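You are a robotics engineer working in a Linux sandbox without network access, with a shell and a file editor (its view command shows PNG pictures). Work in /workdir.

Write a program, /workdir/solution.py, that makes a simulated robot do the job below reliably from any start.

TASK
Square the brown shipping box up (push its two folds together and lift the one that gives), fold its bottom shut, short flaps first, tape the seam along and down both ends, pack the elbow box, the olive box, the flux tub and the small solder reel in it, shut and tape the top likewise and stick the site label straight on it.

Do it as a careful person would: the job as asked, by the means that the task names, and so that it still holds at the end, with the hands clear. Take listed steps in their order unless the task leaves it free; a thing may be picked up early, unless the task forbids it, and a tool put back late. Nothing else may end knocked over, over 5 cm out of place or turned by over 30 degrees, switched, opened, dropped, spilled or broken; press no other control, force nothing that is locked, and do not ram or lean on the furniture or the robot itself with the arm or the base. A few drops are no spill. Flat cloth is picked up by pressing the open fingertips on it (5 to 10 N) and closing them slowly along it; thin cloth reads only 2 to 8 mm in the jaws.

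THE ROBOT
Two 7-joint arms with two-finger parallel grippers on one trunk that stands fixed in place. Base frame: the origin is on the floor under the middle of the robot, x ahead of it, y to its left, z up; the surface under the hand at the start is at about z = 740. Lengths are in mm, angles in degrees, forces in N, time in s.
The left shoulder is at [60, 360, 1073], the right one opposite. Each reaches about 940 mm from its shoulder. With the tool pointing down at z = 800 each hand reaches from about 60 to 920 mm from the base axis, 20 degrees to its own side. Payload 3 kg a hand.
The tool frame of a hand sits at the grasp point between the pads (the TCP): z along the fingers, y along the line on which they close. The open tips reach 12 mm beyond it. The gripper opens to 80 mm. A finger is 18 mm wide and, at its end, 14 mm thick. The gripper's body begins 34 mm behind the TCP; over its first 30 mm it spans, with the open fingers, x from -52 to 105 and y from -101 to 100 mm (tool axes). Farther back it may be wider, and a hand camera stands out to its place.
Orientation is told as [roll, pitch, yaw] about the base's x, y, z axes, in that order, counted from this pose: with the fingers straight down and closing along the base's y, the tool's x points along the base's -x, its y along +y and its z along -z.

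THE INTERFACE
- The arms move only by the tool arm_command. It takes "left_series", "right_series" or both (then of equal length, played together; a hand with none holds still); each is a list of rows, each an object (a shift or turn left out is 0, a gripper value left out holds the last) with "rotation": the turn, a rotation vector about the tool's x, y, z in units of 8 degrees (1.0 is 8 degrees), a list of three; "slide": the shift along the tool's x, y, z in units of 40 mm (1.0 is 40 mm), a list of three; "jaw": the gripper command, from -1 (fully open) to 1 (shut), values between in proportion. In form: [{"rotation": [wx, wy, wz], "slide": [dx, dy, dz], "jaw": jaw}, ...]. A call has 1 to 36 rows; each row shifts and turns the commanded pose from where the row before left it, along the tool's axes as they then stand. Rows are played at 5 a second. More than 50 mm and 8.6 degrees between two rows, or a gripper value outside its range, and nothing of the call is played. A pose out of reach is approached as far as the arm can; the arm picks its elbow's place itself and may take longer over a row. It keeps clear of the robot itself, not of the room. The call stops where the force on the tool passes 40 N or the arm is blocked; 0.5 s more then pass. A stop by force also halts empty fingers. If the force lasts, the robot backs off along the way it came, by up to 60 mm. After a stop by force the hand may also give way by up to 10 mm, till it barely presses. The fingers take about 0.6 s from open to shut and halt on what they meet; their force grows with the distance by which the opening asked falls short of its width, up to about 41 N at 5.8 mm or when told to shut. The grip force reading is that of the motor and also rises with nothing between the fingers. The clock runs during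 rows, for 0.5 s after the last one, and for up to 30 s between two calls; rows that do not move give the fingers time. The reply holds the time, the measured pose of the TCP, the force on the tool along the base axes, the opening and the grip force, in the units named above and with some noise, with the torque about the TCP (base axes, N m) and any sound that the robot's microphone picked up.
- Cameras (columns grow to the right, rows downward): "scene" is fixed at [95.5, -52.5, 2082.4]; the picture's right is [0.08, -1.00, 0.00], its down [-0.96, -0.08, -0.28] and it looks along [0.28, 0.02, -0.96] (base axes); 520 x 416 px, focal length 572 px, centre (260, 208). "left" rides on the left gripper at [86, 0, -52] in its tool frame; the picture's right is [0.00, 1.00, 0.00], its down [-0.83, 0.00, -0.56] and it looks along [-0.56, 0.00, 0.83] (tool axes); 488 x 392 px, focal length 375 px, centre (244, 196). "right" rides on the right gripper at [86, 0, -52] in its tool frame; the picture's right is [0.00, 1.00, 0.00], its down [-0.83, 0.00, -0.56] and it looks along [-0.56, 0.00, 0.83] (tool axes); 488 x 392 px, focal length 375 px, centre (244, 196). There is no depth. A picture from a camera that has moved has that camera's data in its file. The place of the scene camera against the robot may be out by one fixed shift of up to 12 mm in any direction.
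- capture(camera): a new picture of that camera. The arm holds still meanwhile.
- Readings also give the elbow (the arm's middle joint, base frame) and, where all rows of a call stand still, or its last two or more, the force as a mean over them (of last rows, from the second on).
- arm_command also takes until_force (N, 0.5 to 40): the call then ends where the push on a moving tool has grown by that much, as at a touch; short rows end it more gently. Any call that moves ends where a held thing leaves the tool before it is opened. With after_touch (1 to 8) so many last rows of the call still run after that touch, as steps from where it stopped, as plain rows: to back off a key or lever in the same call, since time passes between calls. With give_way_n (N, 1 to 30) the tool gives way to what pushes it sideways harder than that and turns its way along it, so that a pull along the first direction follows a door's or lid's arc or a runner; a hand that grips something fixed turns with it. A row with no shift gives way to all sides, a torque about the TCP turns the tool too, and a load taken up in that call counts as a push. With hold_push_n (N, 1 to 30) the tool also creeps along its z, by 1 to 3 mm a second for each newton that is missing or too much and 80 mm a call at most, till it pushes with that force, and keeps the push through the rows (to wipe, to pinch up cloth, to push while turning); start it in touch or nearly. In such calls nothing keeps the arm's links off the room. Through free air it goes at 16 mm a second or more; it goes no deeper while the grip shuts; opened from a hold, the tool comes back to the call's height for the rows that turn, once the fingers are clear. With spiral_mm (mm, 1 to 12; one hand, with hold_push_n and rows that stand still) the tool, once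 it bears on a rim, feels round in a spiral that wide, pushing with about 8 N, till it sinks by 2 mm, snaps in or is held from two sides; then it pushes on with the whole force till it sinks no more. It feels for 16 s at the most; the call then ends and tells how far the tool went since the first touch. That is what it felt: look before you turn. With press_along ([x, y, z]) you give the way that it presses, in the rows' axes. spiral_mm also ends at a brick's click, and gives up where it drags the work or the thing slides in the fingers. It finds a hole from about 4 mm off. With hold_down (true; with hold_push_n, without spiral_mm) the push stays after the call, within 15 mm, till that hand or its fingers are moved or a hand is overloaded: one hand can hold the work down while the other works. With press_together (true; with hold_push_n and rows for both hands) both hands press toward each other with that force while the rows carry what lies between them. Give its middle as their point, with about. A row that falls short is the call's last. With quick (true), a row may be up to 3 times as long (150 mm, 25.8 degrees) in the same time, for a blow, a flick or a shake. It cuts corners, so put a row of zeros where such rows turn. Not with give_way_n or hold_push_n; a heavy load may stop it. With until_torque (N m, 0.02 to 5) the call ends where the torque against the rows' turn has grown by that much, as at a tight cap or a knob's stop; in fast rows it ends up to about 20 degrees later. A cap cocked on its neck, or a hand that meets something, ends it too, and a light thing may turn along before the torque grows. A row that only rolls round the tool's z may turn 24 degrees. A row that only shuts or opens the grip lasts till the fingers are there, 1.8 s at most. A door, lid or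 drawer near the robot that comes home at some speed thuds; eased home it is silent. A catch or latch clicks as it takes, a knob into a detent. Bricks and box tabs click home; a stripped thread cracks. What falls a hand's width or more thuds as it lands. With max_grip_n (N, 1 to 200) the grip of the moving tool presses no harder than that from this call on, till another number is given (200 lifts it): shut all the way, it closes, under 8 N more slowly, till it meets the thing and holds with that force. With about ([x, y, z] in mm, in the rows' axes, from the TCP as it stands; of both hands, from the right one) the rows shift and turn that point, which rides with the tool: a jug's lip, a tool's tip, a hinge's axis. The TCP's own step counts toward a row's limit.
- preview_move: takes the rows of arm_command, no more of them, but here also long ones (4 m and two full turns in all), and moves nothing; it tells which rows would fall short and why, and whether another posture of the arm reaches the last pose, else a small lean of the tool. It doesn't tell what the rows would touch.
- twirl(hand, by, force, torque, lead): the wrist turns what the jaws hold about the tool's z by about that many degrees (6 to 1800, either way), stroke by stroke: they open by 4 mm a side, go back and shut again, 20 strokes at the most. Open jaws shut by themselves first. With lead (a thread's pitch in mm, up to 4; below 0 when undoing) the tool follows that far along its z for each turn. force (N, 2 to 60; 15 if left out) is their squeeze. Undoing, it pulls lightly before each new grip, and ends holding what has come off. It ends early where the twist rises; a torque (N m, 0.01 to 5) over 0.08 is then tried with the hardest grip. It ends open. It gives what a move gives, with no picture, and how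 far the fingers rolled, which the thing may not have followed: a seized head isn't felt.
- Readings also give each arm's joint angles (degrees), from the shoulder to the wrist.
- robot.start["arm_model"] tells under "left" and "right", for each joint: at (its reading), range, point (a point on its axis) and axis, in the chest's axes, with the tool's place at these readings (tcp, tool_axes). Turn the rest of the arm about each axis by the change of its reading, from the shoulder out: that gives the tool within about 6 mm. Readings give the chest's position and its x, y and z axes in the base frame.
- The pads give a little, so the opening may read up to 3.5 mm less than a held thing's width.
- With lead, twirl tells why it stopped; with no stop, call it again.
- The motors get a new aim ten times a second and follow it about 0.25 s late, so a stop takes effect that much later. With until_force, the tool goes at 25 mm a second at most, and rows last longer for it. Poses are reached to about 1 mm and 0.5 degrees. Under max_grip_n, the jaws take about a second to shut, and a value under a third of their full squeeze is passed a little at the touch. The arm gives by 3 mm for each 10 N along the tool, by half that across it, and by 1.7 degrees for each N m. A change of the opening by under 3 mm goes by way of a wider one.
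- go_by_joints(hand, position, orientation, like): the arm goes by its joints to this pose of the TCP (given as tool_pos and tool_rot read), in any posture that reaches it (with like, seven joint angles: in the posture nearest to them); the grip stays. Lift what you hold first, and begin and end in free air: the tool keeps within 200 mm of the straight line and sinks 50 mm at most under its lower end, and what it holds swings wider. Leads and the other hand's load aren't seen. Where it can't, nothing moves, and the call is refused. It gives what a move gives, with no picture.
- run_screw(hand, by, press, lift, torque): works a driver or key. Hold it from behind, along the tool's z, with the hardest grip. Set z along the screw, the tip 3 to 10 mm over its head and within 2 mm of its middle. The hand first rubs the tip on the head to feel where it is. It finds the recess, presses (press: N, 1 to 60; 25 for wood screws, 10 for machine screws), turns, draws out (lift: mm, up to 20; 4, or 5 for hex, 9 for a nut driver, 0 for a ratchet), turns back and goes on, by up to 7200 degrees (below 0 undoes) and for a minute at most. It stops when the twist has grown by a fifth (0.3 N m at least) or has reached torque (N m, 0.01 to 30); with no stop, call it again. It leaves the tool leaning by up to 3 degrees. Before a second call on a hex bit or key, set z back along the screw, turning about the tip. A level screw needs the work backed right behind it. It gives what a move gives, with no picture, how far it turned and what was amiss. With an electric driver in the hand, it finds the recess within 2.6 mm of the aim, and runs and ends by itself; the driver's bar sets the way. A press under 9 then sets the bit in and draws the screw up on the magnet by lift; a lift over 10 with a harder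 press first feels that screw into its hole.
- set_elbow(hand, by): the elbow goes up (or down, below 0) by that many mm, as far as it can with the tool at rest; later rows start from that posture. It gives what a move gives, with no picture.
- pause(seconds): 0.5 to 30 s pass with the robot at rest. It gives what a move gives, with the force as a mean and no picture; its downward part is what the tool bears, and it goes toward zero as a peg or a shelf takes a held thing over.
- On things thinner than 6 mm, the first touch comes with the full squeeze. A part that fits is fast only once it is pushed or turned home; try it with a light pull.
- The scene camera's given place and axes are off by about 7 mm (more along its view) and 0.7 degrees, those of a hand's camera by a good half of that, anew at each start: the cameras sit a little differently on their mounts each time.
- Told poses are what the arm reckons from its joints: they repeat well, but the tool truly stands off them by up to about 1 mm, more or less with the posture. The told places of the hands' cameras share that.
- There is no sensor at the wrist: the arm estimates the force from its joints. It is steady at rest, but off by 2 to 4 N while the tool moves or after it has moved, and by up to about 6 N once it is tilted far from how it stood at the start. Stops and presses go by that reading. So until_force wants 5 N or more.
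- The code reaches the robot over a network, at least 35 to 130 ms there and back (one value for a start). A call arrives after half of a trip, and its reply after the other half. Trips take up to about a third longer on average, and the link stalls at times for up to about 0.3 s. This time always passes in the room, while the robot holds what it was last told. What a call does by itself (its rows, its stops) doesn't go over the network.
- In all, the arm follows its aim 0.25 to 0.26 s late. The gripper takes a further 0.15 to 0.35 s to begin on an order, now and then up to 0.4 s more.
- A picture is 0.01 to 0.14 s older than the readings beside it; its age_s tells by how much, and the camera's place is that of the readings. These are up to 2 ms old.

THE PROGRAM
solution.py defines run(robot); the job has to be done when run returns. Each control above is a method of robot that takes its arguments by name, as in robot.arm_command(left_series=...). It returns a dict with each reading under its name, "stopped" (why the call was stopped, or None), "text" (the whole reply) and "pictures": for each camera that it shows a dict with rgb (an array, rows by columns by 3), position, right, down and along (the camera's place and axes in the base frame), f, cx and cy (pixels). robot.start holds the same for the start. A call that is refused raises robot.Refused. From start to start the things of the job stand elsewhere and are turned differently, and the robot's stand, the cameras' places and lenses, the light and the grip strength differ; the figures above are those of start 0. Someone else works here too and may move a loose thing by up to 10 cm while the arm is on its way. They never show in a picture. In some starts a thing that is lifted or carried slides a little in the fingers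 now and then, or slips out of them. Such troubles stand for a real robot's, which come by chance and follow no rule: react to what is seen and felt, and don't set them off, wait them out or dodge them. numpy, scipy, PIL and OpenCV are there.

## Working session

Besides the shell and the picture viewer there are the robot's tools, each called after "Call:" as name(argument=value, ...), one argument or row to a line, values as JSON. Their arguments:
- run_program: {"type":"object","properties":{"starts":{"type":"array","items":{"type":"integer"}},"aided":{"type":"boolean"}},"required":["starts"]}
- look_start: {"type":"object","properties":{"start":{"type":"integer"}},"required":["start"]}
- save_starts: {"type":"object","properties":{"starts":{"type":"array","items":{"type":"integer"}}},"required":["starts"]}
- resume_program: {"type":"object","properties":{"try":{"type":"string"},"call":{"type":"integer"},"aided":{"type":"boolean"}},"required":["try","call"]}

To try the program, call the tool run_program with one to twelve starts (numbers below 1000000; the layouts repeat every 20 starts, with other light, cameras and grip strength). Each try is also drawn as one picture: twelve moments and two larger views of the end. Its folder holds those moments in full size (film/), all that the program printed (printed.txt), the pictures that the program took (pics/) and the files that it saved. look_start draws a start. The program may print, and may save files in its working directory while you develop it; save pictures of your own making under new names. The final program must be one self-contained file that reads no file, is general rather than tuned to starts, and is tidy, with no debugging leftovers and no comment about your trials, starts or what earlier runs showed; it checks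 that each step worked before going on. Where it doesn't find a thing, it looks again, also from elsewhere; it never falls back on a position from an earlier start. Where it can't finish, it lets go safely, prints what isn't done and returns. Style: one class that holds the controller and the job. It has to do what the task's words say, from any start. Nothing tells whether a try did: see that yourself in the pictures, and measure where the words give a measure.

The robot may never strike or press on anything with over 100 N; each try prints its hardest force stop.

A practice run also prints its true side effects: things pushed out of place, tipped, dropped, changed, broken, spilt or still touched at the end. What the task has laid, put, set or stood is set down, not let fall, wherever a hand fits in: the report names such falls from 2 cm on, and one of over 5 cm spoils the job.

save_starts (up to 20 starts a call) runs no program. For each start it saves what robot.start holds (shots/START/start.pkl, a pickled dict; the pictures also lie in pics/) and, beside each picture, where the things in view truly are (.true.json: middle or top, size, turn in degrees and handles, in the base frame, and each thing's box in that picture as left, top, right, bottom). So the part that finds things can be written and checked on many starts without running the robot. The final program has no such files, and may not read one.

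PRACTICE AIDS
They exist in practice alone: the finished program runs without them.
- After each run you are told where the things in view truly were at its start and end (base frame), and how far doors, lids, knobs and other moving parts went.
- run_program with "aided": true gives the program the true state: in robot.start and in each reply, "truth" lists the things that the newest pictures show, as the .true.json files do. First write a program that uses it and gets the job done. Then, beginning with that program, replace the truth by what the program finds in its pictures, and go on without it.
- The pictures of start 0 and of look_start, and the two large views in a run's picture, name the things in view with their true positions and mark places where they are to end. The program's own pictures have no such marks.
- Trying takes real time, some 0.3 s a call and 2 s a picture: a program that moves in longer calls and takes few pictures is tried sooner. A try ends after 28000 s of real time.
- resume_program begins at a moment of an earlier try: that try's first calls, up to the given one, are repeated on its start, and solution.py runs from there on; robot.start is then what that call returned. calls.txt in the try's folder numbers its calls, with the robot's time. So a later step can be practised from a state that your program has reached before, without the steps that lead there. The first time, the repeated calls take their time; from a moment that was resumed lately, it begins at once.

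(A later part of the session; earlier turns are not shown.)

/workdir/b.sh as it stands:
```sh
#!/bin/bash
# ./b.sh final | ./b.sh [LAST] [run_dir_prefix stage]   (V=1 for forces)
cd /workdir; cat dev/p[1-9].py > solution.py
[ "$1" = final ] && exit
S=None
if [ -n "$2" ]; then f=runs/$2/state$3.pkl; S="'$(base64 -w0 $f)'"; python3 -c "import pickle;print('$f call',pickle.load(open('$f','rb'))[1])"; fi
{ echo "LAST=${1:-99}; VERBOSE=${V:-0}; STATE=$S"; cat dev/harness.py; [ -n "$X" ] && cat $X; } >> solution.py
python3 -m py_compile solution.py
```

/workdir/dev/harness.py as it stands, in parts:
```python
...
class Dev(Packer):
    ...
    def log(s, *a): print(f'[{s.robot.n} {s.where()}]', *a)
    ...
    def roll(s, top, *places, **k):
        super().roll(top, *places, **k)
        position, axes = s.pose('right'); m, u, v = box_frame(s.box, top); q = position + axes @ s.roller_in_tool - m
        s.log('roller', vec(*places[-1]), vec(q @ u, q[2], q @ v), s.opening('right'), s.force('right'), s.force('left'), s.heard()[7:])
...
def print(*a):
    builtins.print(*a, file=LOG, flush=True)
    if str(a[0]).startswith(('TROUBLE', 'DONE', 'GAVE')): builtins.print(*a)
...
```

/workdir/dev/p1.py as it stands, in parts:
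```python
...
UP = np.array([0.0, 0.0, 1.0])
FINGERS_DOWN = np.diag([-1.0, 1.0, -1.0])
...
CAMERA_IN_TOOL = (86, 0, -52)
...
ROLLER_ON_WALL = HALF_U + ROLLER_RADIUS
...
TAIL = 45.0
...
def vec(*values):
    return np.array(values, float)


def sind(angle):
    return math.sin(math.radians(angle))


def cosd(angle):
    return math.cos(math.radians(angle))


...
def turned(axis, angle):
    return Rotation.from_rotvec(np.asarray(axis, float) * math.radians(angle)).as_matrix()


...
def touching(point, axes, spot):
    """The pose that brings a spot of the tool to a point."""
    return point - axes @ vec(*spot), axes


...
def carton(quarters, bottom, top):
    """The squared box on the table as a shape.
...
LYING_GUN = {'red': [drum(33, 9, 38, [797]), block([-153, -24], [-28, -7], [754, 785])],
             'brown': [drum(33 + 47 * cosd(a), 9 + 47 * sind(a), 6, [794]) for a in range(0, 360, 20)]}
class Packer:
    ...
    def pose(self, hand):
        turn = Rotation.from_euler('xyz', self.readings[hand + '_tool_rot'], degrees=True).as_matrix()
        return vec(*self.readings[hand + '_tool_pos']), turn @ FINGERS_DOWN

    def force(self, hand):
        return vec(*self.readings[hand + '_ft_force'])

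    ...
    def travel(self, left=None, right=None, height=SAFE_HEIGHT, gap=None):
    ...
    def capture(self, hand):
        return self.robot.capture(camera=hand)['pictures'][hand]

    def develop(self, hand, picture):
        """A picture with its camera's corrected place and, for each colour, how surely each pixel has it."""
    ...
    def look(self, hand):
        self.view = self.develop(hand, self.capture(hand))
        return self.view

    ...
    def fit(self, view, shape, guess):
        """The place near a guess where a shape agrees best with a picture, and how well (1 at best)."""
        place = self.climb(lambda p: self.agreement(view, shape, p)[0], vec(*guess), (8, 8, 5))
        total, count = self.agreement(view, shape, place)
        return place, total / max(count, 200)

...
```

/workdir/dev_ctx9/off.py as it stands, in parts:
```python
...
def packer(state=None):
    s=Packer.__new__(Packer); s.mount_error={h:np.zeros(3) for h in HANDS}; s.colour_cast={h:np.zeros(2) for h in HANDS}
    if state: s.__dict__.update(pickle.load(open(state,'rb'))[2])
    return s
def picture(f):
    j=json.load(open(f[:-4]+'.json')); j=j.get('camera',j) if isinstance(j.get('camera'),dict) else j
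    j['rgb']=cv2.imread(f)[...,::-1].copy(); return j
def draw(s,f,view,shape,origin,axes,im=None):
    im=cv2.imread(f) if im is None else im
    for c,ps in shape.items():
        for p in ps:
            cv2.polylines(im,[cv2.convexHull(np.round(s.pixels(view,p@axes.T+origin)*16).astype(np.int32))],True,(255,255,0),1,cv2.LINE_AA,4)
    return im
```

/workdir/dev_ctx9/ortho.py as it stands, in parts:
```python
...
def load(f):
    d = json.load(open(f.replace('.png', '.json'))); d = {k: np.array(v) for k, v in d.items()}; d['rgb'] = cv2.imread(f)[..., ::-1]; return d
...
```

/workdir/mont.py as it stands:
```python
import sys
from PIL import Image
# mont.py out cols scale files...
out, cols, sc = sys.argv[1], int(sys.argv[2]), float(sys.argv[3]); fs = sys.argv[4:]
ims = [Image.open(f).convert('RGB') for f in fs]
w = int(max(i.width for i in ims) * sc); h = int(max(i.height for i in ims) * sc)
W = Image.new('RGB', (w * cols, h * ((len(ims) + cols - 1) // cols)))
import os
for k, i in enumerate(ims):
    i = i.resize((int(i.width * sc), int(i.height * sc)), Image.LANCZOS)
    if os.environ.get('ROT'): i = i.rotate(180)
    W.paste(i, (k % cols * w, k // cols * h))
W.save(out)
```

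View /workdir/v/a.png

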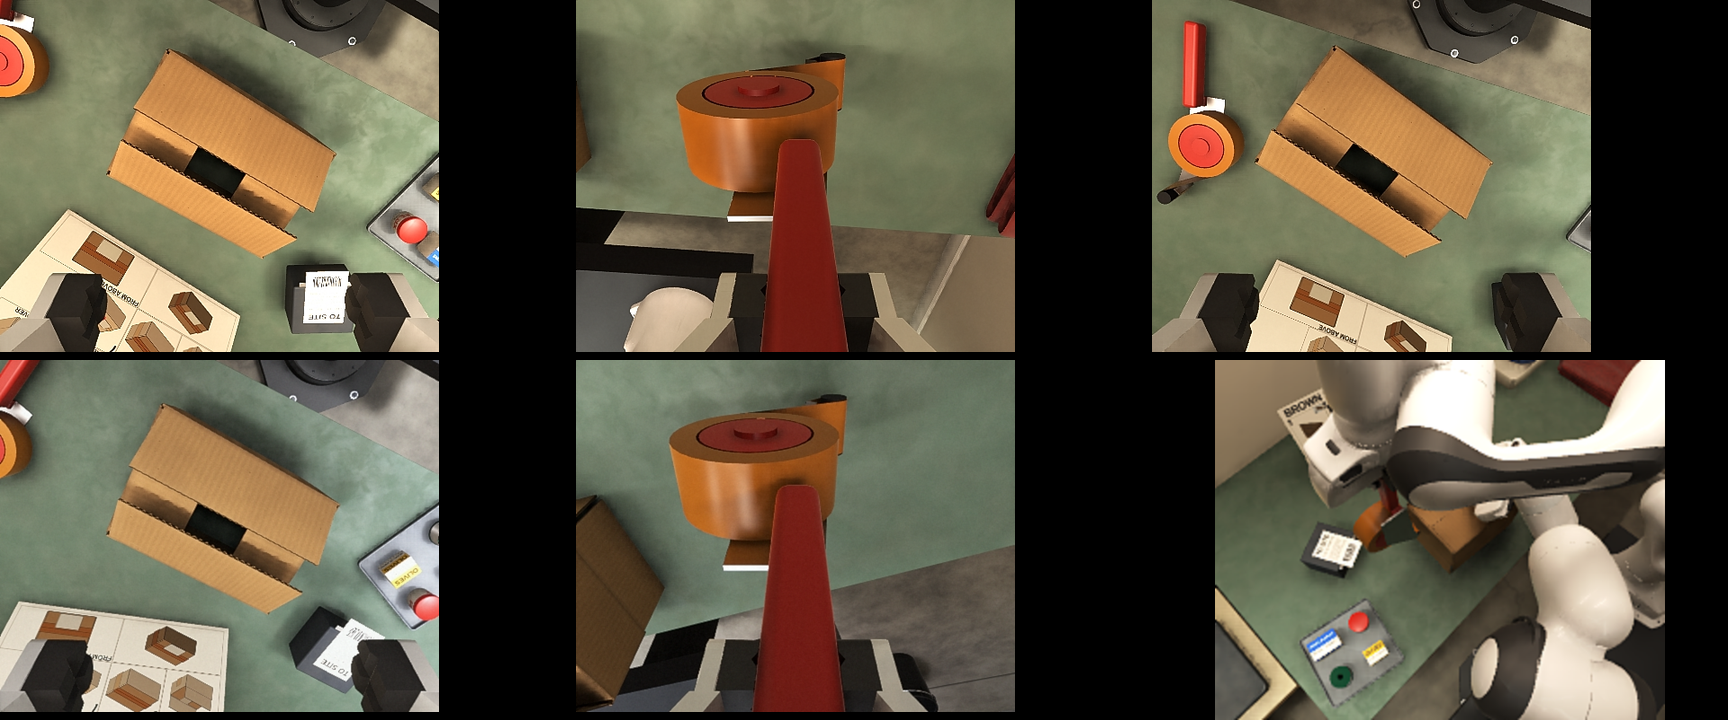

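```bash
cd /workdir && cat dev/off.py; cat runs/089_start112/pics/088_right.json | tr -d ' \n' | cut -c1-600; echo; ls shots/12 shots/12/pics; python3 - <<'E'
import json,glob
for n in (12,3,15,19,1,13,14,2,8,10,16,18):
    T={}
    for f in glob.glob(f'shots/{n}/pics/*.true.json'):
        d=json.load(open(f))
        for t in (d if isinstance(d,list) else d.get('things',d)): T[t['name']]=t
    g=T.get('red tape gun'); i=T.get('brown shipping box inside')
    import re
    L=open(f'runs/089_start{100+n}/log.txt').read()
    print(n, g and (g['centre'][:2],g['yaw']), re.search(r'found tape gun (\[.*?\])',L)[1], i and (i['top'][:2],i['yaw']), re.search(r'found box (\[.*?\])',L)[1])
E
```

```text
# offline helpers: load saved pictures as views
import sys, json, pickle, numpy as np, cv2, glob, os
os.chdir('/workdir')
src=''.join(open(f).read() for f in sorted(glob.glob('dev/p[1-9].py')))
exec(src)
np.set_printoptions(suppress=True, precision=1, linewidth=200)
def packer(state=None):
    s=Packer.__new__(Packer); s.mount_error={h:np.zeros(3) for h in HANDS}; s.colour_cast={h:np.zeros(2) for h in HANDS}
    if state: s.__dict__.update(pickle.load(open(state,'rb'))[2])
    return s
def picture(f):
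    j=json.load(open(f[:-4]+'.json')); j=j.get('camera',j) if isinstance(j.get('camera'),dict) else j
    j['rgb']=cv2.imread(f)[...,::-1].copy(); return j
def draw(s,f,view,shape,origin,axes,im=None):
    im=cv2.imread(f) if im is None else im
    for c,ps in shape.items():
        for p in ps:
            cv2.polylines(im,[cv2.convexHull(np.round(s.pixels(view,p@axes.T+origin)*16).astype(np.int32))],True,(255,255,0),1,cv2.LINE_AA,4)
    return im
{"position":[387.8,-205.9,1328.0],"right":[-0.4319,0.902,0.0017],"down":[0.8524,0.4076,0.3275],"along":[0.2948,0.1429,-0.9449],"f":375.2,"cx":244.0,"cy":196.0,"age_s":0.016}

shots/12:
pics
start.pkl

shots/12/pics:
000_left.json
000_left.png
000_left.true.json
000_right.json
000_right.png
000_right.true.json
000_scene.json
000_scene.png
000_scene.true.json
12 None [ 497.5 -499.6   26.5] ([423.0, -89.0], -102.0) [ 453.9 -178.   -11.8]
3 ([533.0, -552.0], -18.0) [ 536.3 -551.4  -18.1] ([401.0, -185.0], -74.0) [ 470.3 -254.4   15.4]
15 None [ 460.1 -589.8   -0.6] ([418.0, -193.0], -104.0) [ 443.7 -287.   -13.9]
19 ([553.0, -529.0], -10.0) [ 555.5 -529.7   -9.8] ([481.0, -181.0], -114.0) [ 488.5 -277.4  -23.8]
1 None [ 600.9 -620.3   23.2] ([527.0, -209.0], -87.0) [ 576.3 -290.5    3. ]
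13 None [ 532.3 -506.9  -18.6] ([469.0, -77.0], -114.0) [ 472.  -173.4  -24.3]
14 None [ 476.9 -480.4  -17.6] ([375.0, -33.0], -92.0) [ 414.  -119.9   -1.7]
2 None [ 515.8 -477.8   -3.2] ([458.0, -36.0], -98.0) [ 490.3 -126.    -8.8]
8 ([477.0, -483.0], -26.0) [ 477.1 -484.7  -26.4] ([433.0, -124.0], -80.0) [ 491.1 -202.     9.8]
10 None [ 560.6 -465.7  -18.8] ([414.0, -96.0], -72.0) [ 481.2 -167.4   18.1]
16 None [ 586.5 -576.5  -14.6] ([468.0, -204.0], -63.0) [ 548.2 -258.5   27.6]
18 ([584.0, -458.0], 17.0) [ 583.  -459.5   17.3] ([475.0, -47.0], -75.0) [ 540.1 -122.7   14.9]
```

```bash
cd /workdir && cat > dev/x.py <<'E'
def start_tape(s, top):
    wall = -ROLLER_ON_WALL
    s.roll(top, (wall - 15, 0, 3), (wall - 10, -TAIL, 3), step=25)
    for h in ('right', 'left', 'scene'):
        s.capture(h)
        for k, t in s.truth.items():
            if 'gun' in k or 'wall' in k or k in ('box', 'box inside'): builtins.print(h, k, t.get('centre', t.get('top')), t.get('yaw'), t.get('tilt'), t.get('handles'))
    builtins.print('box', s.box, 'tcp', s.pose('right')[0], 'roller', s.pose('right')[0] + s.pose('right')[1] @ s.roller_in_tool, s.roller_in_tool)
    for across, h in ((0, -36), (-3, -45), (-6, -45), (-9, -45), (-12, -45), (-6, -30), (6, -40)):
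        s.roll(top, (wall - 10, h, 3, across), step=10)
        heard = ''
        for d in (8, 14, 20, 24):
            s.roll(top, (wall + d, h, 3, across), step=4, pressing=True); heard += s.heard()
        builtins.print(across, h, s.force('right'), heard)
        if 'rip' in heard: break
        s.roll(top, (wall - 10, h, 3, across), step=10)
    sys.exit()
Dev.start_tape = start_tape
E
X=dev/x.py ./b.sh 4 089_start112 4
```

```text
runs/089_start112/state4.pkl call 67
```

Call:
resume_program(
  try="runs/089_start112",
  call=67,
  aided=true,
)

```text
start 112: the program ran to its end; ended at 246 s after 43 calls; force stops 0; side effects: order box back bottom is still touched; order box front bottom is still touched; order gun is still touched; picture: runs/090_start112/film.png
truly, at the start (base frame, mm): elbow box middle [516.0, 337.0, 764.0], turned -102.0 degrees; brown shipping box inside top [423.0, -89.0, 828.0], turned -102.0 degrees; olive box middle [408.0, 260.0, 760.0], turned -102.0 degrees; flux tub middle [496.0, 239.0, 764.0], turned -102.0 degrees; small solder reel middle [429.0, 360.0, 759.0], turned -102.0 degrees; site label middle [675.0, 148.0, 815.0], turned -63.0 degrees; brown shipping box left top flap middle [562.0, -82.0, 749.0], turned to 0.0 degrees (shut 90.0, open 0.0); brown shipping box left wall middle [474.0, -64.0, 749.0], turned to 2.0 degrees (shut 90.0, open 0.0); brown shipping box front top flap middle [558.0, -117.0, 742.0], turned to 0.0 degrees (shut 90.0, open 0.0); brown shipping box left bottom flap middle [386.0, -45.0, 749.0], turned to 0.0 degrees (shut 90.0, open 0.0); brown shipping box front bottom flap middle [375.0, -79.0, 742.0], turned to 0.0 degrees (shut 90.0, open 0.0); brown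 shipping box back top flap middle [523.0, -284.0, 752.0], turned to 0.0 degrees (shut 90.0, open 0.0); brown shipping box back wall middle [431.0, -264.0, 752.0], turned to 178.0 degrees (shut 90.0, open 0.0); order tray middle [463.0, 302.0, 746.0], turned -102.0 degrees; brown shipping box back bottom flap middle [340.0, -245.0, 752.0], turned to 0.0 degrees (shut 90.0, open 0.0); label feeder middle [698.0, 159.0, 777.0], turned -63.0 degrees
truly, at the end (base frame, mm): brown shipping box middle [402.0, -150.0, 876.0], turned -96.0 degrees; elbow box middle [516.0, 337.0, 764.0], turned -102.0 degrees; brown shipping box inside top [488.0, -158.0, 921.0], turned -96.0 degrees; olive box middle [408.0, 260.0, 760.0], turned -102.0 degrees; flux tub middle [496.0, 239.0, 764.0], turned -102.0 degrees; small solder reel middle [429.0, 360.0, 759.0], turned -102.0 degrees; site label middle [675.0, 148.0, 815.0], turned -63.0 degrees; brown shipping box right bottom flap middle [480.0, -235.0, 923.0], turned to 90.1 degrees (shut 90.0, open 0.0); brown shipping box back bottom flap middle [532.0, -159.0, 927.0], turned to 90.3 degrees (shut 90.0, open 0.0); brown shipping box front bottom flap middle [445.0, -154.0, 927.0], turned to 90.3 degrees (shut 90.0, open 0.0); brown shipping box back wall middle [575.0, -163.0, 876.0], turned to 88.9 degrees (shut 90.0, open 0.0); brown shipping box left bottom flap middle [497.0, -78.0, 923.0], turned to 90.2 degrees (shut 90.0, open 0.0); red tape gun middle [512.0, 27.0, 1021.0], turned 9.0 degrees; brown shipping box left wall middle [501.0, -35.0, 876.0], turned to 91.1 degrees (shut 90.0, open 0.0); brown shipping box front top flap middle [405.0, -150.0, 783.0], turned to 4.3 degrees (shut 90.0, open 0.0); brown shipping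 box left top flap middle [501.0, -35.0, 786.0], turned to 0.0 degrees (shut 90.0, open 0.0)
truly, parts that move: brown shipping box left top flap turns from 90 (shut) to 0 (open) degrees: 0 at the start, 0 to 0 on the way, 0 at the end; brown shipping box left wall turns from 90 (shut) to 0 (open) degrees: 2 at the start, 2 to 130.8 on the way, 91.1 at the end; brown shipping box front top flap turns from 90 (shut) to 0 (open) degrees: 0 at the start, 0 to 4.3 on the way, 4.3 at the end; brown shipping box left bottom flap turns from 90 (shut) to 0 (open) degrees: 0 at the start, 0 to 147.6 on the way, 90.2 at the end; brown shipping box front bottom flap turns from 90 (shut) to 0 (open) degrees: 0 at the start, 0 to 90.3 on the way, 90.3 at the end; brown shipping box back top flap turns from 90 (shut) to 0 (open) degrees: 0 at the start, -1.5 to 0.3 on the way, -1.5 at the end; brown shipping box back wall turns from 90 (shut) to 0 (open) degrees: 178 at the start, 49.2 to 178 on the way, 88.9 at the end; brown shipping box back bottom flap turns from 90 (shut) to 0 (open) degrees: 0 at the start, 0 to 90.3 on the way, 90.3 at the end
right box [402.0, -149.0, 876.0] -96.0 90 None
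right box inside [489.0, -158.0, 921.0] -96.0 None None
right box back wall [576.0, -162.0, 876.0] None None None
right red tape gun [521.0, 51.0, 1020.0] -54.0 87 [[516.0, 39.0, 1114.0]]
right box left wall [501.0, -35.0, 876.0] None None None
left box [402.0, -149.0, 876.0] -96.0 90 None
left box inside [489.0, -158.0, 921.0] -96.0 None None
left box back wall [576.0, -162.0, 876.0] None None None
left red tape gun [521.0, 51.0, 1020.0] -54.0 87 [[516.0, 39.0, 1114.0]]
left box left wall [501.0, -35.0, 876.0] None None None
scene box [402.0, -149.0, 876.0] -96.0 90 None
scene box inside [489.0, -158.0, 921.0] -96.0 None None
scene box back wall [576.0, -162.0, 876.0] None None None
scene red tape gun [521.0, 51.0, 1020.0] -54.0 87 [[516.0, 39.0, 1114.0]]
scene box left wall [501.0, -35.0, 876.0] None None None
box [ 499.7 -151.4   -5.2] tcp [ 518.2   40.6 1144.5] roller [514.4  -5.4 882.9] [-26.3  32.5 262.3]
0 -36 [-0.4  5.5 -5.4] 
-3 -45 [ 0.4  5.  -5.4] 
-6 -45 [ 0.3  5.8 -4.9] heard: rip
```

```bash
cd /workdir && cat > dev/c1.py <<'E'
exec(open('dev/off.py').read())
s=packer('runs/089_start112/state4.pkl')
f='runs/089_start112/pics/090_right.png'
v=s.develop('right',picture(f)); sh=carton(2,(88,52),(0,0))
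im=draw(s,f,v,sh,vec(489,-156,0),turned(UP,-6))
p=s.fit(v,sh,(490,-155,-5)); print(p)
im2=draw(s,f,v,sh,vec(*p[0][:2],0),turned(UP,p[0][2]))
m=np.uint8((v['colours']['brown']+1)*127)
cv2.imwrite('v/a.png',cv2.resize(np.hstack([im[20:320,80:420],im2[20:320,80:420],cv2.cvtColor(m,8)[20:320,80:420]]),None,fx=1.7,fy=1.7))
s.mount_error['right']*=0
print(s.fit(s.develop('right',picture(f)),sh,(490,-155,-5)))
E
python3 dev/c1.py
```

```text
(array([ 500. , -152. ,   -5.6]), 0.8551195694036111)
(array([ 500.8, -146.8,   -6. ]), 0.7689936752963134)
```

View /workdir/v/a.png

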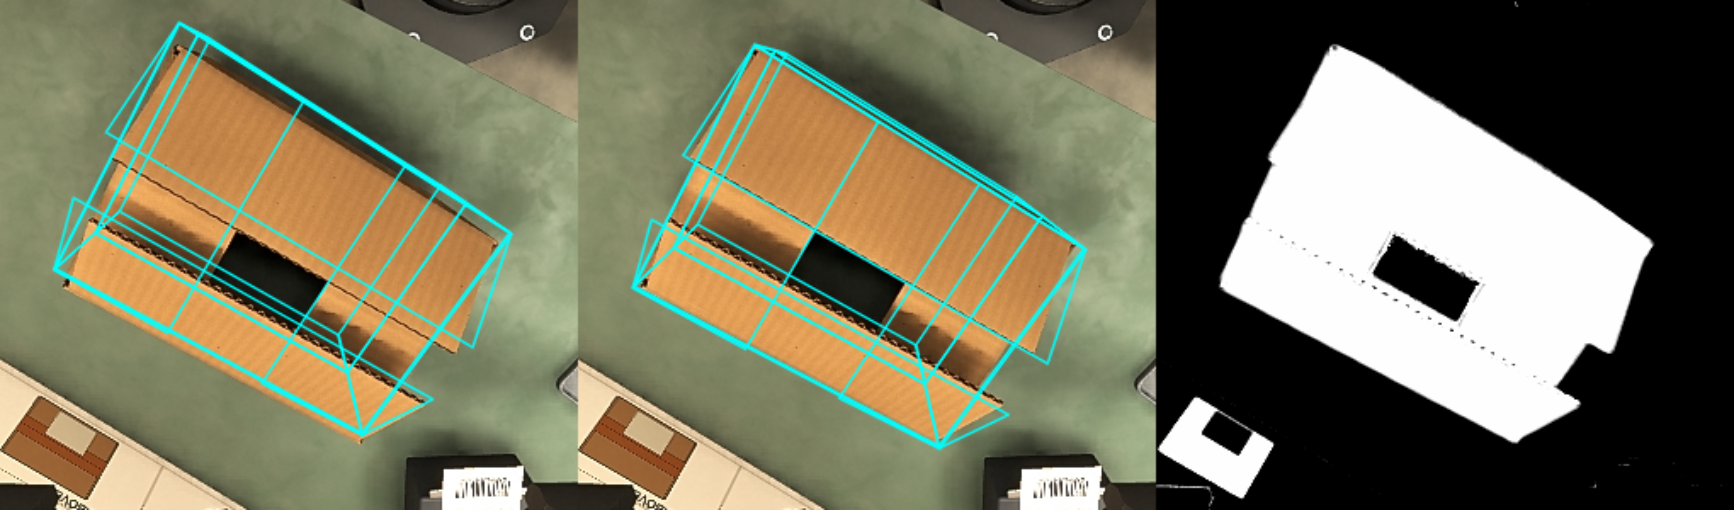

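```bash
cd /workdir && cat > dev/x.py <<'E'
def tape_bottom(s):
    sh = carton(2, (88, 52), (0, 0))
    def true(name):
        t = s.truth.get(name, {}); return t.get('centre', t.get('top')), t.get('yaw')
    for name, shape, place, z in (('box inside', sh, s.box, 980), ('red tape gun', LYING_GUN, s.gun, 797)):
        for az, d in ((20, 370), (20, 250), (20, 450), (-50, 330), (90, 330), (140, 330)):
            point = vec(place[0], place[1], z)
            axes = turned(UP, az) @ turned((0, 1, 0), 15) @ FINGERS_DOWN
            sight = turned(UP, az) @ vec(sind(19), 0, -cosd(19))
            try: s.travel(right=touching(point - sight * d, axes, CAMERA_IN_TOOL), gap=80)
            except Trouble as e: builtins.print(e); continue
            v = s.look('right')
            builtins.print(az, d, s.fit(v, shape, place)[0], true(name))
    builtins.print(true('box'), true('box back wall'), true('box left wall'), true('box right wall'))
    sys.exit()
Dev.tape_bottom = tape_bottom
E
X=dev/x.py ./b.sh 4 089_start112 4
```

```text
runs/089_start112/state4.pkl call 67
```

Call:
resume_program(
  try="runs/089_start112",
  call=67,
  aided=true,
)

```text
start 112: the program ran to its end; ended at 216 s after 24 calls; force stops 0; side effects: none; picture: runs/091_start112/film.png
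truly, at the start (base frame, mm): elbow box middle [516.0, 337.0, 764.0], turned -102.0 degrees; brown shipping box inside top [423.0, -89.0, 828.0], turned -102.0 degrees; olive box middle [408.0, 260.0, 760.0], turned -102.0 degrees; flux tub middle [496.0, 239.0, 764.0], turned -102.0 degrees; small solder reel middle [429.0, 360.0, 759.0], turned -102.0 degrees; site label middle [675.0, 148.0, 815.0], turned -63.0 degrees; brown shipping box left top flap middle [562.0, -82.0, 749.0], turned to 0.0 degrees (shut 90.0, open 0.0); brown shipping box left wall middle [474.0, -64.0, 749.0], turned to 2.0 degrees (shut 90.0, open 0.0); brown shipping box front top flap middle [558.0, -117.0, 742.0], turned to 0.0 degrees (shut 90.0, open 0.0); brown shipping box left bottom flap middle [386.0, -45.0, 749.0], turned to 0.0 degrees (shut 90.0, open 0.0); brown shipping box front bottom flap middle [375.0, -79.0, 742.0], turned to 0.0 degrees (shut 90.0, open 0.0); brown shipping box back top flap middle [523.0, -284.0, 752.0], turned to 0.0 degrees (shut 90.0, open 0.0); brown shipping box back wall middle [431.0, -264.0, 752.0], turned to 178.0 degrees (shut 90.0, open 0.0); order tray middle [463.0, 302.0, 746.0], turned -102.0 degrees; brown shipping box back bottom flap middle [340.0, -245.0, 752.0], turned to 0.0 degrees (shut 90.0, open 0.0); label feeder middle [698.0, 159.0, 777.0], turned -63.0 degrees
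truly, at the end (base frame, mm): brown shipping box middle [408.0, -150.0, 876.0], turned -96.0 degrees; elbow box middle [516.0, 337.0, 764.0], turned -102.0 degrees; olive box middle [408.0, 260.0, 760.0], turned -102.0 degrees; flux tub middle [496.0, 239.0, 764.0], turned -102.0 degrees; small solder reel middle [429.0, 360.0, 759.0], turned -102.0 degrees; site label middle [675.0, 148.0, 815.0], turned -63.0 degrees; red tape gun middle [492.0, -530.0, 769.0], turned 5.0 degrees; brown shipping box right wall middle [483.0, -278.0, 876.0], turned to 91.3 degrees (shut 90.0, open 0.0); brown shipping box right bottom flap middle [486.0, -234.0, 923.0], turned to 89.7 degrees (shut 90.0, open 0.0); brown shipping box right top flap middle [483.0, -278.0, 787.0], turned to -0.0 degrees (shut 90.0, open 0.0); brown shipping box back bottom flap middle [547.0, -159.0, 953.0], turned to 52.5 degrees (shut 90.0, open 0.0); order tray middle [463.0, 302.0, 746.0], turned -102.0 degrees; brown shipping box front bottom flap middle [442.0, -153.0, 954.0], turned to 52.1 degrees (shut 90.0, open 0.0); brown shipping box left wall middle [507.0, -35.0, 876.0], turned to 91.3 degrees (shut 90.0, open 0.0); brown shipping box left bottom flap middle [504.0, -78.0, 924.0], turned to 89.5 degrees (shut 90.0, open 0.0)
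truly, parts that move: brown shipping box left top flap turns from 90 (shut) to 0 (open) degrees: 0 at the start, 0 to 0 on the way, 0 at the end; brown shipping box left wall turns from 90 (shut) to 0 (open) degrees: 2 at the start, 2 to 91.3 on the way, 91.3 at the end; brown shipping box front top flap turns from 90 (shut) to 0 (open) degrees: 0 at the start, 0 to 0.6 on the way, 0.6 at the end; brown shipping box left bottom flap turns from 90 (shut) to 0 (open) degrees: 0 at the start, 0 to 89.5 on the way, 89.5 at the end; brown shipping box front bottom flap turns from 90 (shut) to 0 (open) degrees: 0 at the start, 0 to 52.1 on the way, 52.1 at the end; brown shipping box back top flap turns from 90 (shut) to 0 (open) degrees: 0 at the start, 0 to 0.1 on the way, 0.1 at the end; brown shipping box back wall turns from 90 (shut) to 0 (open) degrees: 178 at the start, 88.7 to 178 on the way, 88.7 at the end; brown shipping box back bottom flap turns from 90 (shut) to 0 (open) degrees: 0 at the start, 0 to 52.5 on the way, 52.5 at the end
20 370 [ 500.5 -151.8   -5.7] ([495.0, -158.0, 921.0], -96.0)
20 250 [ 498.3 -151.6   -5.7] ([495.0, -158.0, 921.0], -96.0)
20 450 [ 501.3 -152.6   -5.2] ([495.0, -158.0, 921.0], -96.0)
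-50 330 [ 496.8 -157.7   -5.1] ([495.0, -158.0, 921.0], -96.0)
90 330 [ 495.2 -149.8   -4.8] ([495.0, -158.0, 921.0], -96.0)
140 330 [ 491.5 -149.6   -5.4] ([495.0, -158.0, 921.0], -96.0)
20 370 [ 496.6 -526.9    5.7] ([492.0, -530.0, 769.0], 5.0)
20 250 [ 496.6 -527.8    5.4] ([492.0, -530.0, 769.0], 5.0)
20 450 [ 497.5 -527.2    5.2] ([492.0, -530.0, 769.0], 5.0)
-50 330 [ 496.5 -529.3    5.8] ([492.0, -530.0, 769.0], 5.0)
90 330 [ 494.9 -525.6    5.3] ([492.0, -530.0, 769.0], 5.0)
140 330 [ 492.8 -526.2    5.2] ([492.0, -530.0, 769.0], 5.0)
([408.0, -150.0, 876.0], -96.0) (None, None) ([507.0, -35.0, 876.0], None) ([483.0, -278.0, 876.0], None)
```

```bash
cd /workdir && ls runs/090_start112/pics | grep png | tr '\n' ' '; python3 mont.py v/a.png 3 1.2 $(ls runs/090_start112/pics/*.png | tail -3)
```

```text
089_right.png 091_right.png 093_right.png 097_right.png 106_right.png 117_right.png 118_left.png 119_scene.png 
```

View /workdir/v/a.png

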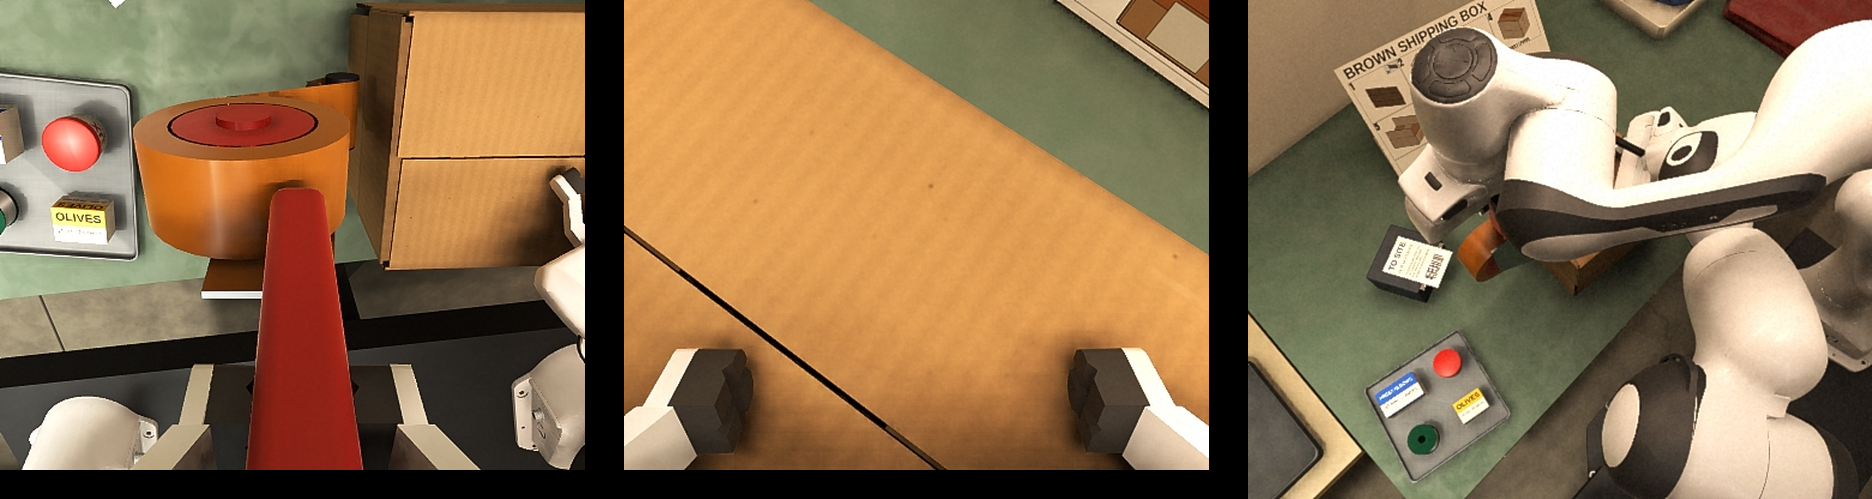

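```bash
cd /workdir
for s in 116 114; do echo "-- $s"; grep -B7 -A1 "passed its limit" runs/089_start$s/log.txt | grep -v "^TROUBLE" | cut -c1-200 | sed 's/  */ /g; s/the force on the tool passed.*after the/40N/'; done; echo -- 101; grep -B9 -m1 "passed its limit" runs/089_start101/log.txt | cut -c1-220; sed -n 715p runs/089_start101/solution.py; grep -h "still_there" runs/089_start1*/log.txt | awk '{print $3,$5,$7,$8,$9,$10,$11}' | sort -k3,3 -n | tail -12; grep -c "snap, rip" runs/089_start1*/log.txt | tr '\n' ' '; grep -h "LIMIT\|leant" runs/089_start1{02,08,10,13,16,18,14}/log.txt | cut -c1-120
```

```text
-- 116
[102 end_tape:1003] roller [146.1 2. -82. ] [149.5 -4.9 1. ] 21.9 [ 1.3 3.3 -4.4] [ 1.1 1.7 16.2] 
[103 end_tape:1003] roller [156.1 2. -82. ] [157.8 0.1 1.3] 21.9 [ 1.6 3.1 -6.1] [ 3. 0.2 16.3] 
[104 bear_on_wall:956] heard: snap
[104 bear_on_wall:1333] wall (-9, 3) [156.5 -7.3] pry 0.0 [ 2.6 3.6 -4.6] snap
[105 bear_on_wall:1333] wall (-9, 3) [153.2 -8.1] pry 0.0 [ 2.4 4. -5.8] 
[106 bear_on_wall:1333] wall (-9, 3) [150. -10.2] pry 0.0 [ 2.6 3.1 -6.6] 
[107 bear_on_wall:1333] wall (-9, 3) [147.2 -9.3] pry 0.0 [ 2.6 2.9 -5.9] 
[108 bear_on_wall:956] STOP stopped in row 5 (left hand): 40N [499.8 -70.8 944.2] [ 478.9 -554. 997.4]
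[112 travel:297] heard: snap
--
[357 tape_seam:991] roller [ 60. 7. -15.] [54.1 13.2 2.8] 21.9 [0.8 3.3 9. ] [1. 0. 1.5] rip, rip, rip, rip
[358 tape_seam:995] roller [116.2 6. -18. ] [109.6 12.7 1.7] 21.9 [-0.1 1.6 9.1] [ 0.6 -1.9 1. ] rip, rip
[361 end_tape:1000] roller [113. 7. -82.] [112.6 6.3 0.3] 22.1 [ 3. 3.4 -1.7] [-2.1 2.4 15.2] rip, rip
[362 end_tape:1003] roller [146.1 2. -82. ] [147.5 -5.3 1.5] 21.9 [ 2.6 4.4 -4.7] [-2.5 1.9 15.7] rip
[363 bear_on_wall:1333] wall (-9, 3) [145.5 -3.2] pry 0.0 [ 1.8 3.3 -5.8] 
[364 bear_on_wall:1333] wall (-9, 3) [141.8 -7.5] pry 0.0 [ 1.7 2.8 -5.7] 
[365 bear_on_wall:1333] wall (-9, 3) [138.3 -5.7] pry 0.0 [ 2.7 0.3 -2.8] rip
[366 bear_on_wall:956] STOP stopped in row 5 (left hand): 40N [493.6 -71.1 860.3] [ 494.6 -554.3 890.2]
[370 travel:297] heard: snap
-- 114
box [ 415.9 -115. -2.3] gun [ 477.1 -480.9 -17.8] label [604.1 204.4 -10.7] work [ 490. -160. 0.] mount [-0.3 2.2 -0.7] [-0.3 1. 2.6]
== 1 square the box up (call 14)
[17] found box [ 414. -119.9 -1.7] 0
[19] found tape gun [ 476.9 -480.4 -17.6] 0
[27] found tape gun [ 495.8 -478.2 -17.3] 0
[29] found box [ 413.8 -119.2 -2. ] 0
[31 still_there:1319] still match 0.69 gain 0.00 [-0.1 1. 0.4]
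[33 square_up:662] STOP stopped in row 13 (left hand): 40N [421.9 100.8 753.3] [ 405.8 -338.7 755.5]
[43] found box [ 489.3 -141.3 0.1] 0
--
[299 start_tape:982] roller [-106.1 21. ] [-103.5 22. 0.9] 21.8 [-1.8 0.5 -4.4] [ 0.1 4.2 17.6] 
[300 start_tape:982] roller [-106.1 18. ] [-103.6 19.1 0.3] 21.8 [-1.2 2.2 -3.7] [ 0.4 4.2 17.7] 
[301 start_tape:982] roller [-106.1 15. ] [-103.6 16.5 0.2] 21.8 [-0.5 0.1 -3. ] [ 0.4 4. 17.8] 
[302 start_tape:982] roller [-106.1 12. ] [-103.2 14.5 0.4] 21.8 [-2. 0. -1.9] [ 0.1 3.8 17.6] rip
[303 start_tape:982] roller [-106.1 9. ] [-103.3 14.4 0.4] 21.8 [-1.6 0.6 4.8] [ 0.6 3.7 17.3] 
[305 tape_seam:991] roller [ 60. 7. -15.] [58.9 12.9 0.2] 21.8 [-0.2 4. 2.1] [0. 1.3 0.5] rip, rip, rip, rip
[306 tape_seam:995] roller [111.5 6. -18. ] [109.7 12.8 -0.6] 21.8 [0.2 3.4 3.4] [1.2 0.8 0. ] rip, rip
[308 run_tape:1030] STOP stopped in row 4 (left hand): 40N [485.2 -73.6 860.5] [ 485.8 -320.4 1123.4]
[312 travel:297] heard: snap
-- 101
[14] found tape gun [ 600.9 -620.3   23.2] 0
[22] found tape gun [ 601.7 -620.5    4.8] 0
[24] found box [ 576.7 -291.     3. ] 0
[26 still_there:1319] still match 0.66 gain 0.01 [-4.   2.1  0.2]
[38] found box [ 522.9 -270.    -1. ] 0
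== 2 turn its bottom up (call 38)
[40] found box [ 523.1 -270.6   -1. ] 0
[41 swing:1306] swing left [-12. -31.  17. 136.   9.  74.   0.] [-38.  30.  87. 119. 141.  13. -58.]
[42 swing:1306] swing right [ -5. -16.  14. 115.   3.  95.  -3.] [-30.  -6.  -7. 137.  72.  89. -15.]
[47 quarter_turn:715] STOP stopped in row 2 (left hand): the force on the tool passed its limit at 40 N (the readings are from after the  [ 518.2 -130.5  885.5] [ 512.5 -407.8  890.5]
        self.move_both([clamp(0, 20, tight)] + [clamp(angle, 20, tight) for angle in range(5, 91, 5)],
still 0.61 0.19 [ 5.8 -2.1 -0.
still 0.58 0.20 [ 4.4 -4.3 -0.6]
still 0.55 0.21 [ 5.7 -3.5 -0.1]
still 0.60 0.21 [ 3.8 4.2 -0.4]
still 0.52 0.22 [ 5.5 -4.6 -0.8]
still 0.54 0.22 [ 6.9 -2.6 -0.6]
still 0.56 0.23 [ 6.1 -2.9 -0.1]
still 0.52 0.24 [ 5.7 -3.9 -0.
still 0.43 0.30 [ 7.6 -4.1 -0.4]
still 0.43 0.30 [ 8.1 -3.3 0.3]
still 0.41 0.32 [ 7.6 2.5 -0.5]
still 0.39 0.33 [ 7.6 2.6 -0.7]
runs/089_start101/log.txt:0 runs/089_start102/log.txt:2 runs/089_start103/log.txt:0 runs/089_start108/log.txt:2 runs/089_start110/log.txt:2 runs/089_start112/log.txt:0 runs/089_start113/log.txt:2 runs/089_start114/log.txt:2 runs/089_start115/log.txt:0 runs/089_start116/log.txt:1 runs/089_start118/log.txt:2 runs/089_start119/log.txt:0 [26 travel:297] LIMIT right [ 11.6 -11.8 -18.4 168.2 -25.1  27.7 -49.8]
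[28 square_up:661] LIMIT right [ 10.9   3.7 -18.5 166.6 -28.8  13.7 -45.6]
[206 pick:1123] LIMIT left [  8.2  14.    0.  167.6   0.6  -1.9 -60.9]
[237 pick:1122] LIMIT left [  8.2   3.1  -6.  167.1   0.7  20.8 -69.8]
[238 pick:1123] LIMIT left [  0.1  13.5   3.7 171.1   7.3  -4.8 -75.1]
```

```bash
cd /workdir && for s in 102 108 113 114 118; do echo "-- $s"; grep -B2 -A2 "snap, rip" runs/089_start$s/log.txt | cut -c1-200 | sed 's/  */ /g; s/\[[-0-9. ]*\] \[[-0-9. ]*\] \([a-z, ]*\)$/\1/; s/roller //' | head -5; done; grep -n "snap" runs/086_start6/log.txt runs/086_start11/log.txt | cut -c1-120; grep -A12 "def bear_on_wall" runs/086_start6/solution.py | head -5;  grep -A22 "def end_tape" runs/086_start6/solution.py
```

```text
-- 102
[113 tape_seam:995] [117. 6. -18.] [110.5 11.8 0.2] 22.2 rip, rip
[116 end_tape:1000] [113. 7. -82.] [113.7 6.8 -0.8] 22.2 rip, rip
[117 end_tape:1003] [146.1 2. -82. ] [149.5 -7.4 -1.3] 22.2 snap, rip
[118 bear_on_wall:1333] wall (-9, 3) [148.2 -0.8] pry 0.8 [ 4.5 0.5 -5.6] 
[119 bear_on_wall:1333] wall (-9, 3) [145.4 -9.4] pry 0.8 [ 4.5 -0.2 -4.8] rip
-- 108
[115 tape_seam:995] [116.3 6. -18. ] [110.1 11.6 1.7] 22.2 rip, rip
[118 end_tape:1000] [113. 7. -82.] [113.3 5.7 1.1] 22.2 rip
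[119 end_tape:1003] [146.1 2. -82. ] [148.1 -3.3 -0.9] 22.0 snap, rip
[120 bear_on_wall:1333] wall (-9, 3) [146.4 -5. ] pry 0.0 [-1.3 3.8 -3.3] 
[121 bear_on_wall:1333] wall (-9, 3) [142.9 -9. ] pry 0.0 [-0.1 3. -3.5] 
-- 113
[113 tape_seam:995] [115.7 6. -18. ] [111.1 12.7 1.1] 22.1 rip, rip
[116 end_tape:1000] [113. 7. -82.] [113.5 7. 0.5] 22.1 rip
[117 end_tape:1003] [146.1 2. -82. ] [149.3 -4.5 1.2] 22.1 snap, rip
[118 bear_on_wall:1333] wall (-9, 3) [148.4 -3.1] pry 0.8 [ 1.3 -0.1 -0.9] 
[119 bear_on_wall:1333] wall (-9, 3) [145.4 -10. ] pry 0.8 [ 0.7 0.4 -1.6] rip
-- 114
[365 tape_seam:995] [117.8 6. -18. ] [110.4 12.3 3.2] 22.1 rip, rip
[368 end_tape:1000] [113. 7. -82.] [113.3 6. 1.3] 22.1 rip, rip
[369 end_tape:1003] [146.1 2. -82. ] [149.1 -7.1 2.6] 21.8 snap, rip
[370 bear_on_wall:1333] wall (-9, 3) [146.1 -0.1] pry 0.0 [ -0.4 6.9 -11.6] 
[371 bear_on_wall:1333] wall (-9, 3) [143.5 -9.9] pry 0.0 [-1.5 5.9 -9.6] rip
-- 118
[113 tape_seam:995] [116.7 6. -18. ] [110. 12.3 -0.3] 21.9 rip, rip
[116 end_tape:1000] [113. 7. -82.] [114.7 6.6 -0.5] 22.3 rip, rip
[117 end_tape:1003] [146.1 2. -82. ] [149.2 -2. -0.4] 22.3 snap, rip
[118 bear_on_wall:1333] wall (-9, 3) [149.1 -5. ] pry 1.1 [-0.8 0. -8.3] 
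[119 bear_on_wall:1333] wall (-9, 3) [145.7 -8.6] pry 1.1 [-0.1 0.2 -7. ] 
runs/086_start6/log.txt:45:[111 bear_on_wall:1246]    wall (-9, 2) [137.1 -10. ] pry 0.0 [ 1.1 -7.3 -1.5] snap, rip
runs/086_start6/log.txt:50:[116 run_tape:990] heard: snap
runs/086_start6/log.txt:51:[116 run_tape:990] roller [256.1  20.  -20. ] [255.1  19.8   0.7] 22.2 [ 0.7 -1.5 -6. ] [-0.9
runs/086_start6/log.txt:108:[277 bear_on_wall:1246]    wall (-9, 2) [138. -10.] pry 0.0 [ 2.2 -7.3 -3.4] snap, rip
runs/086_start6/log.txt:111:[280 end_tape:970] roller [129.1 -45.  -41. ] [130.  -44.4   0.1] 22.8 [-0.9 -3.1 -4.2] [-2.
runs/086_start6/log.txt:113:[282 run_tape:990] heard: snap
runs/086_start6/log.txt:114:[282 run_tape:990] roller [256.1  20.  -20. ] [255.5  20.4   0.8] 22.0 [-2.  -2.3 -2.2] [-1.
runs/086_start11/log.txt:44:[107 bear_on_wall:1246]    wall (-9, 2) [138.5 -15. ] pry 0.8 [ 0.9 -6.3 -4. ] snap, rip
runs/086_start11/log.txt:49:[112 run_tape:990] heard: snap
runs/086_start11/log.txt:50:[112 run_tape:990] roller [256.1  20.  -20. ] [256.7  20.4  -0.3] 21.8 [ 0.8  0.8 -3.7] [ 0.
runs/086_start11/log.txt:108:[274 bear_on_wall:1246]    wall (-9, 2) [139.2 -15.4] pry 0.8 [ 1.1 -4.6 -3.2] snap, rip
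runs/086_start11/log.txt:111:[277 end_tape:970] roller [130.1 -45.  -41. ] [131.5 -44.4   0.9] 22.9 [ 0.5  0.2 -2.8] [-0
runs/086_start11/log.txt:113:[279 run_tape:990] heard: snap
runs/086_start11/log.txt:114:[279 run_tape:990] roller [256.1  20.  -20. ] [253.5  19.7   1. ] 22.1 [ 0.6  2.7 -4.4] [-0
    def bear_on_wall(self, top, side, height, push):
        """Rolls to a height on an end wall while pushing so much deeper, and tells whether tape was laid."""
        along, now = self.roller_place(top, side)
        if side * along < ROLLER_ON_WALL - 25:
            raise Trouble('the box gives way to the tape gun')
    def end_tape(self, top):
        """Rolls the tape over the right edge and down the wall, and cuts it by raising the gun's handle.

        The gun lies nearly level, so that most of its push runs along it.
        """
        wall = ROLLER_ON_WALL
        self.roll(top, (112, 8, END_LEAN), step=10, turn=4, pressing=True)
        on_top = self.force('right')[2]
        for beyond in (11, 22):
            self.roll(top, (wall + beyond, 12, END_LEAN), (wall + beyond, -2, END_LEAN), step=6, pressing=True)
            if self.force('right')[2] < on_top:
                break
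        else:
            raise Trouble('the tape gun did not get off the top')
        self.stick_on_wall(top, 1, -9, 2)
        self.bear_on_wall(top, 1, -28, 2)
        for push in (1, 2, 2, 2):
            if self.bear_on_wall(top, 1, -TAIL, push) or self.prised() > MOST_PRISED:
                break
        wall = self.roller_place(top, 1)[0]
        self.roll(top, (wall - 8, -TAIL, -41), step=6, turn=3, pressing=True)
        self.roll(top, (wall + 65, -TAIL, -37), step=10, pressing=True)
```

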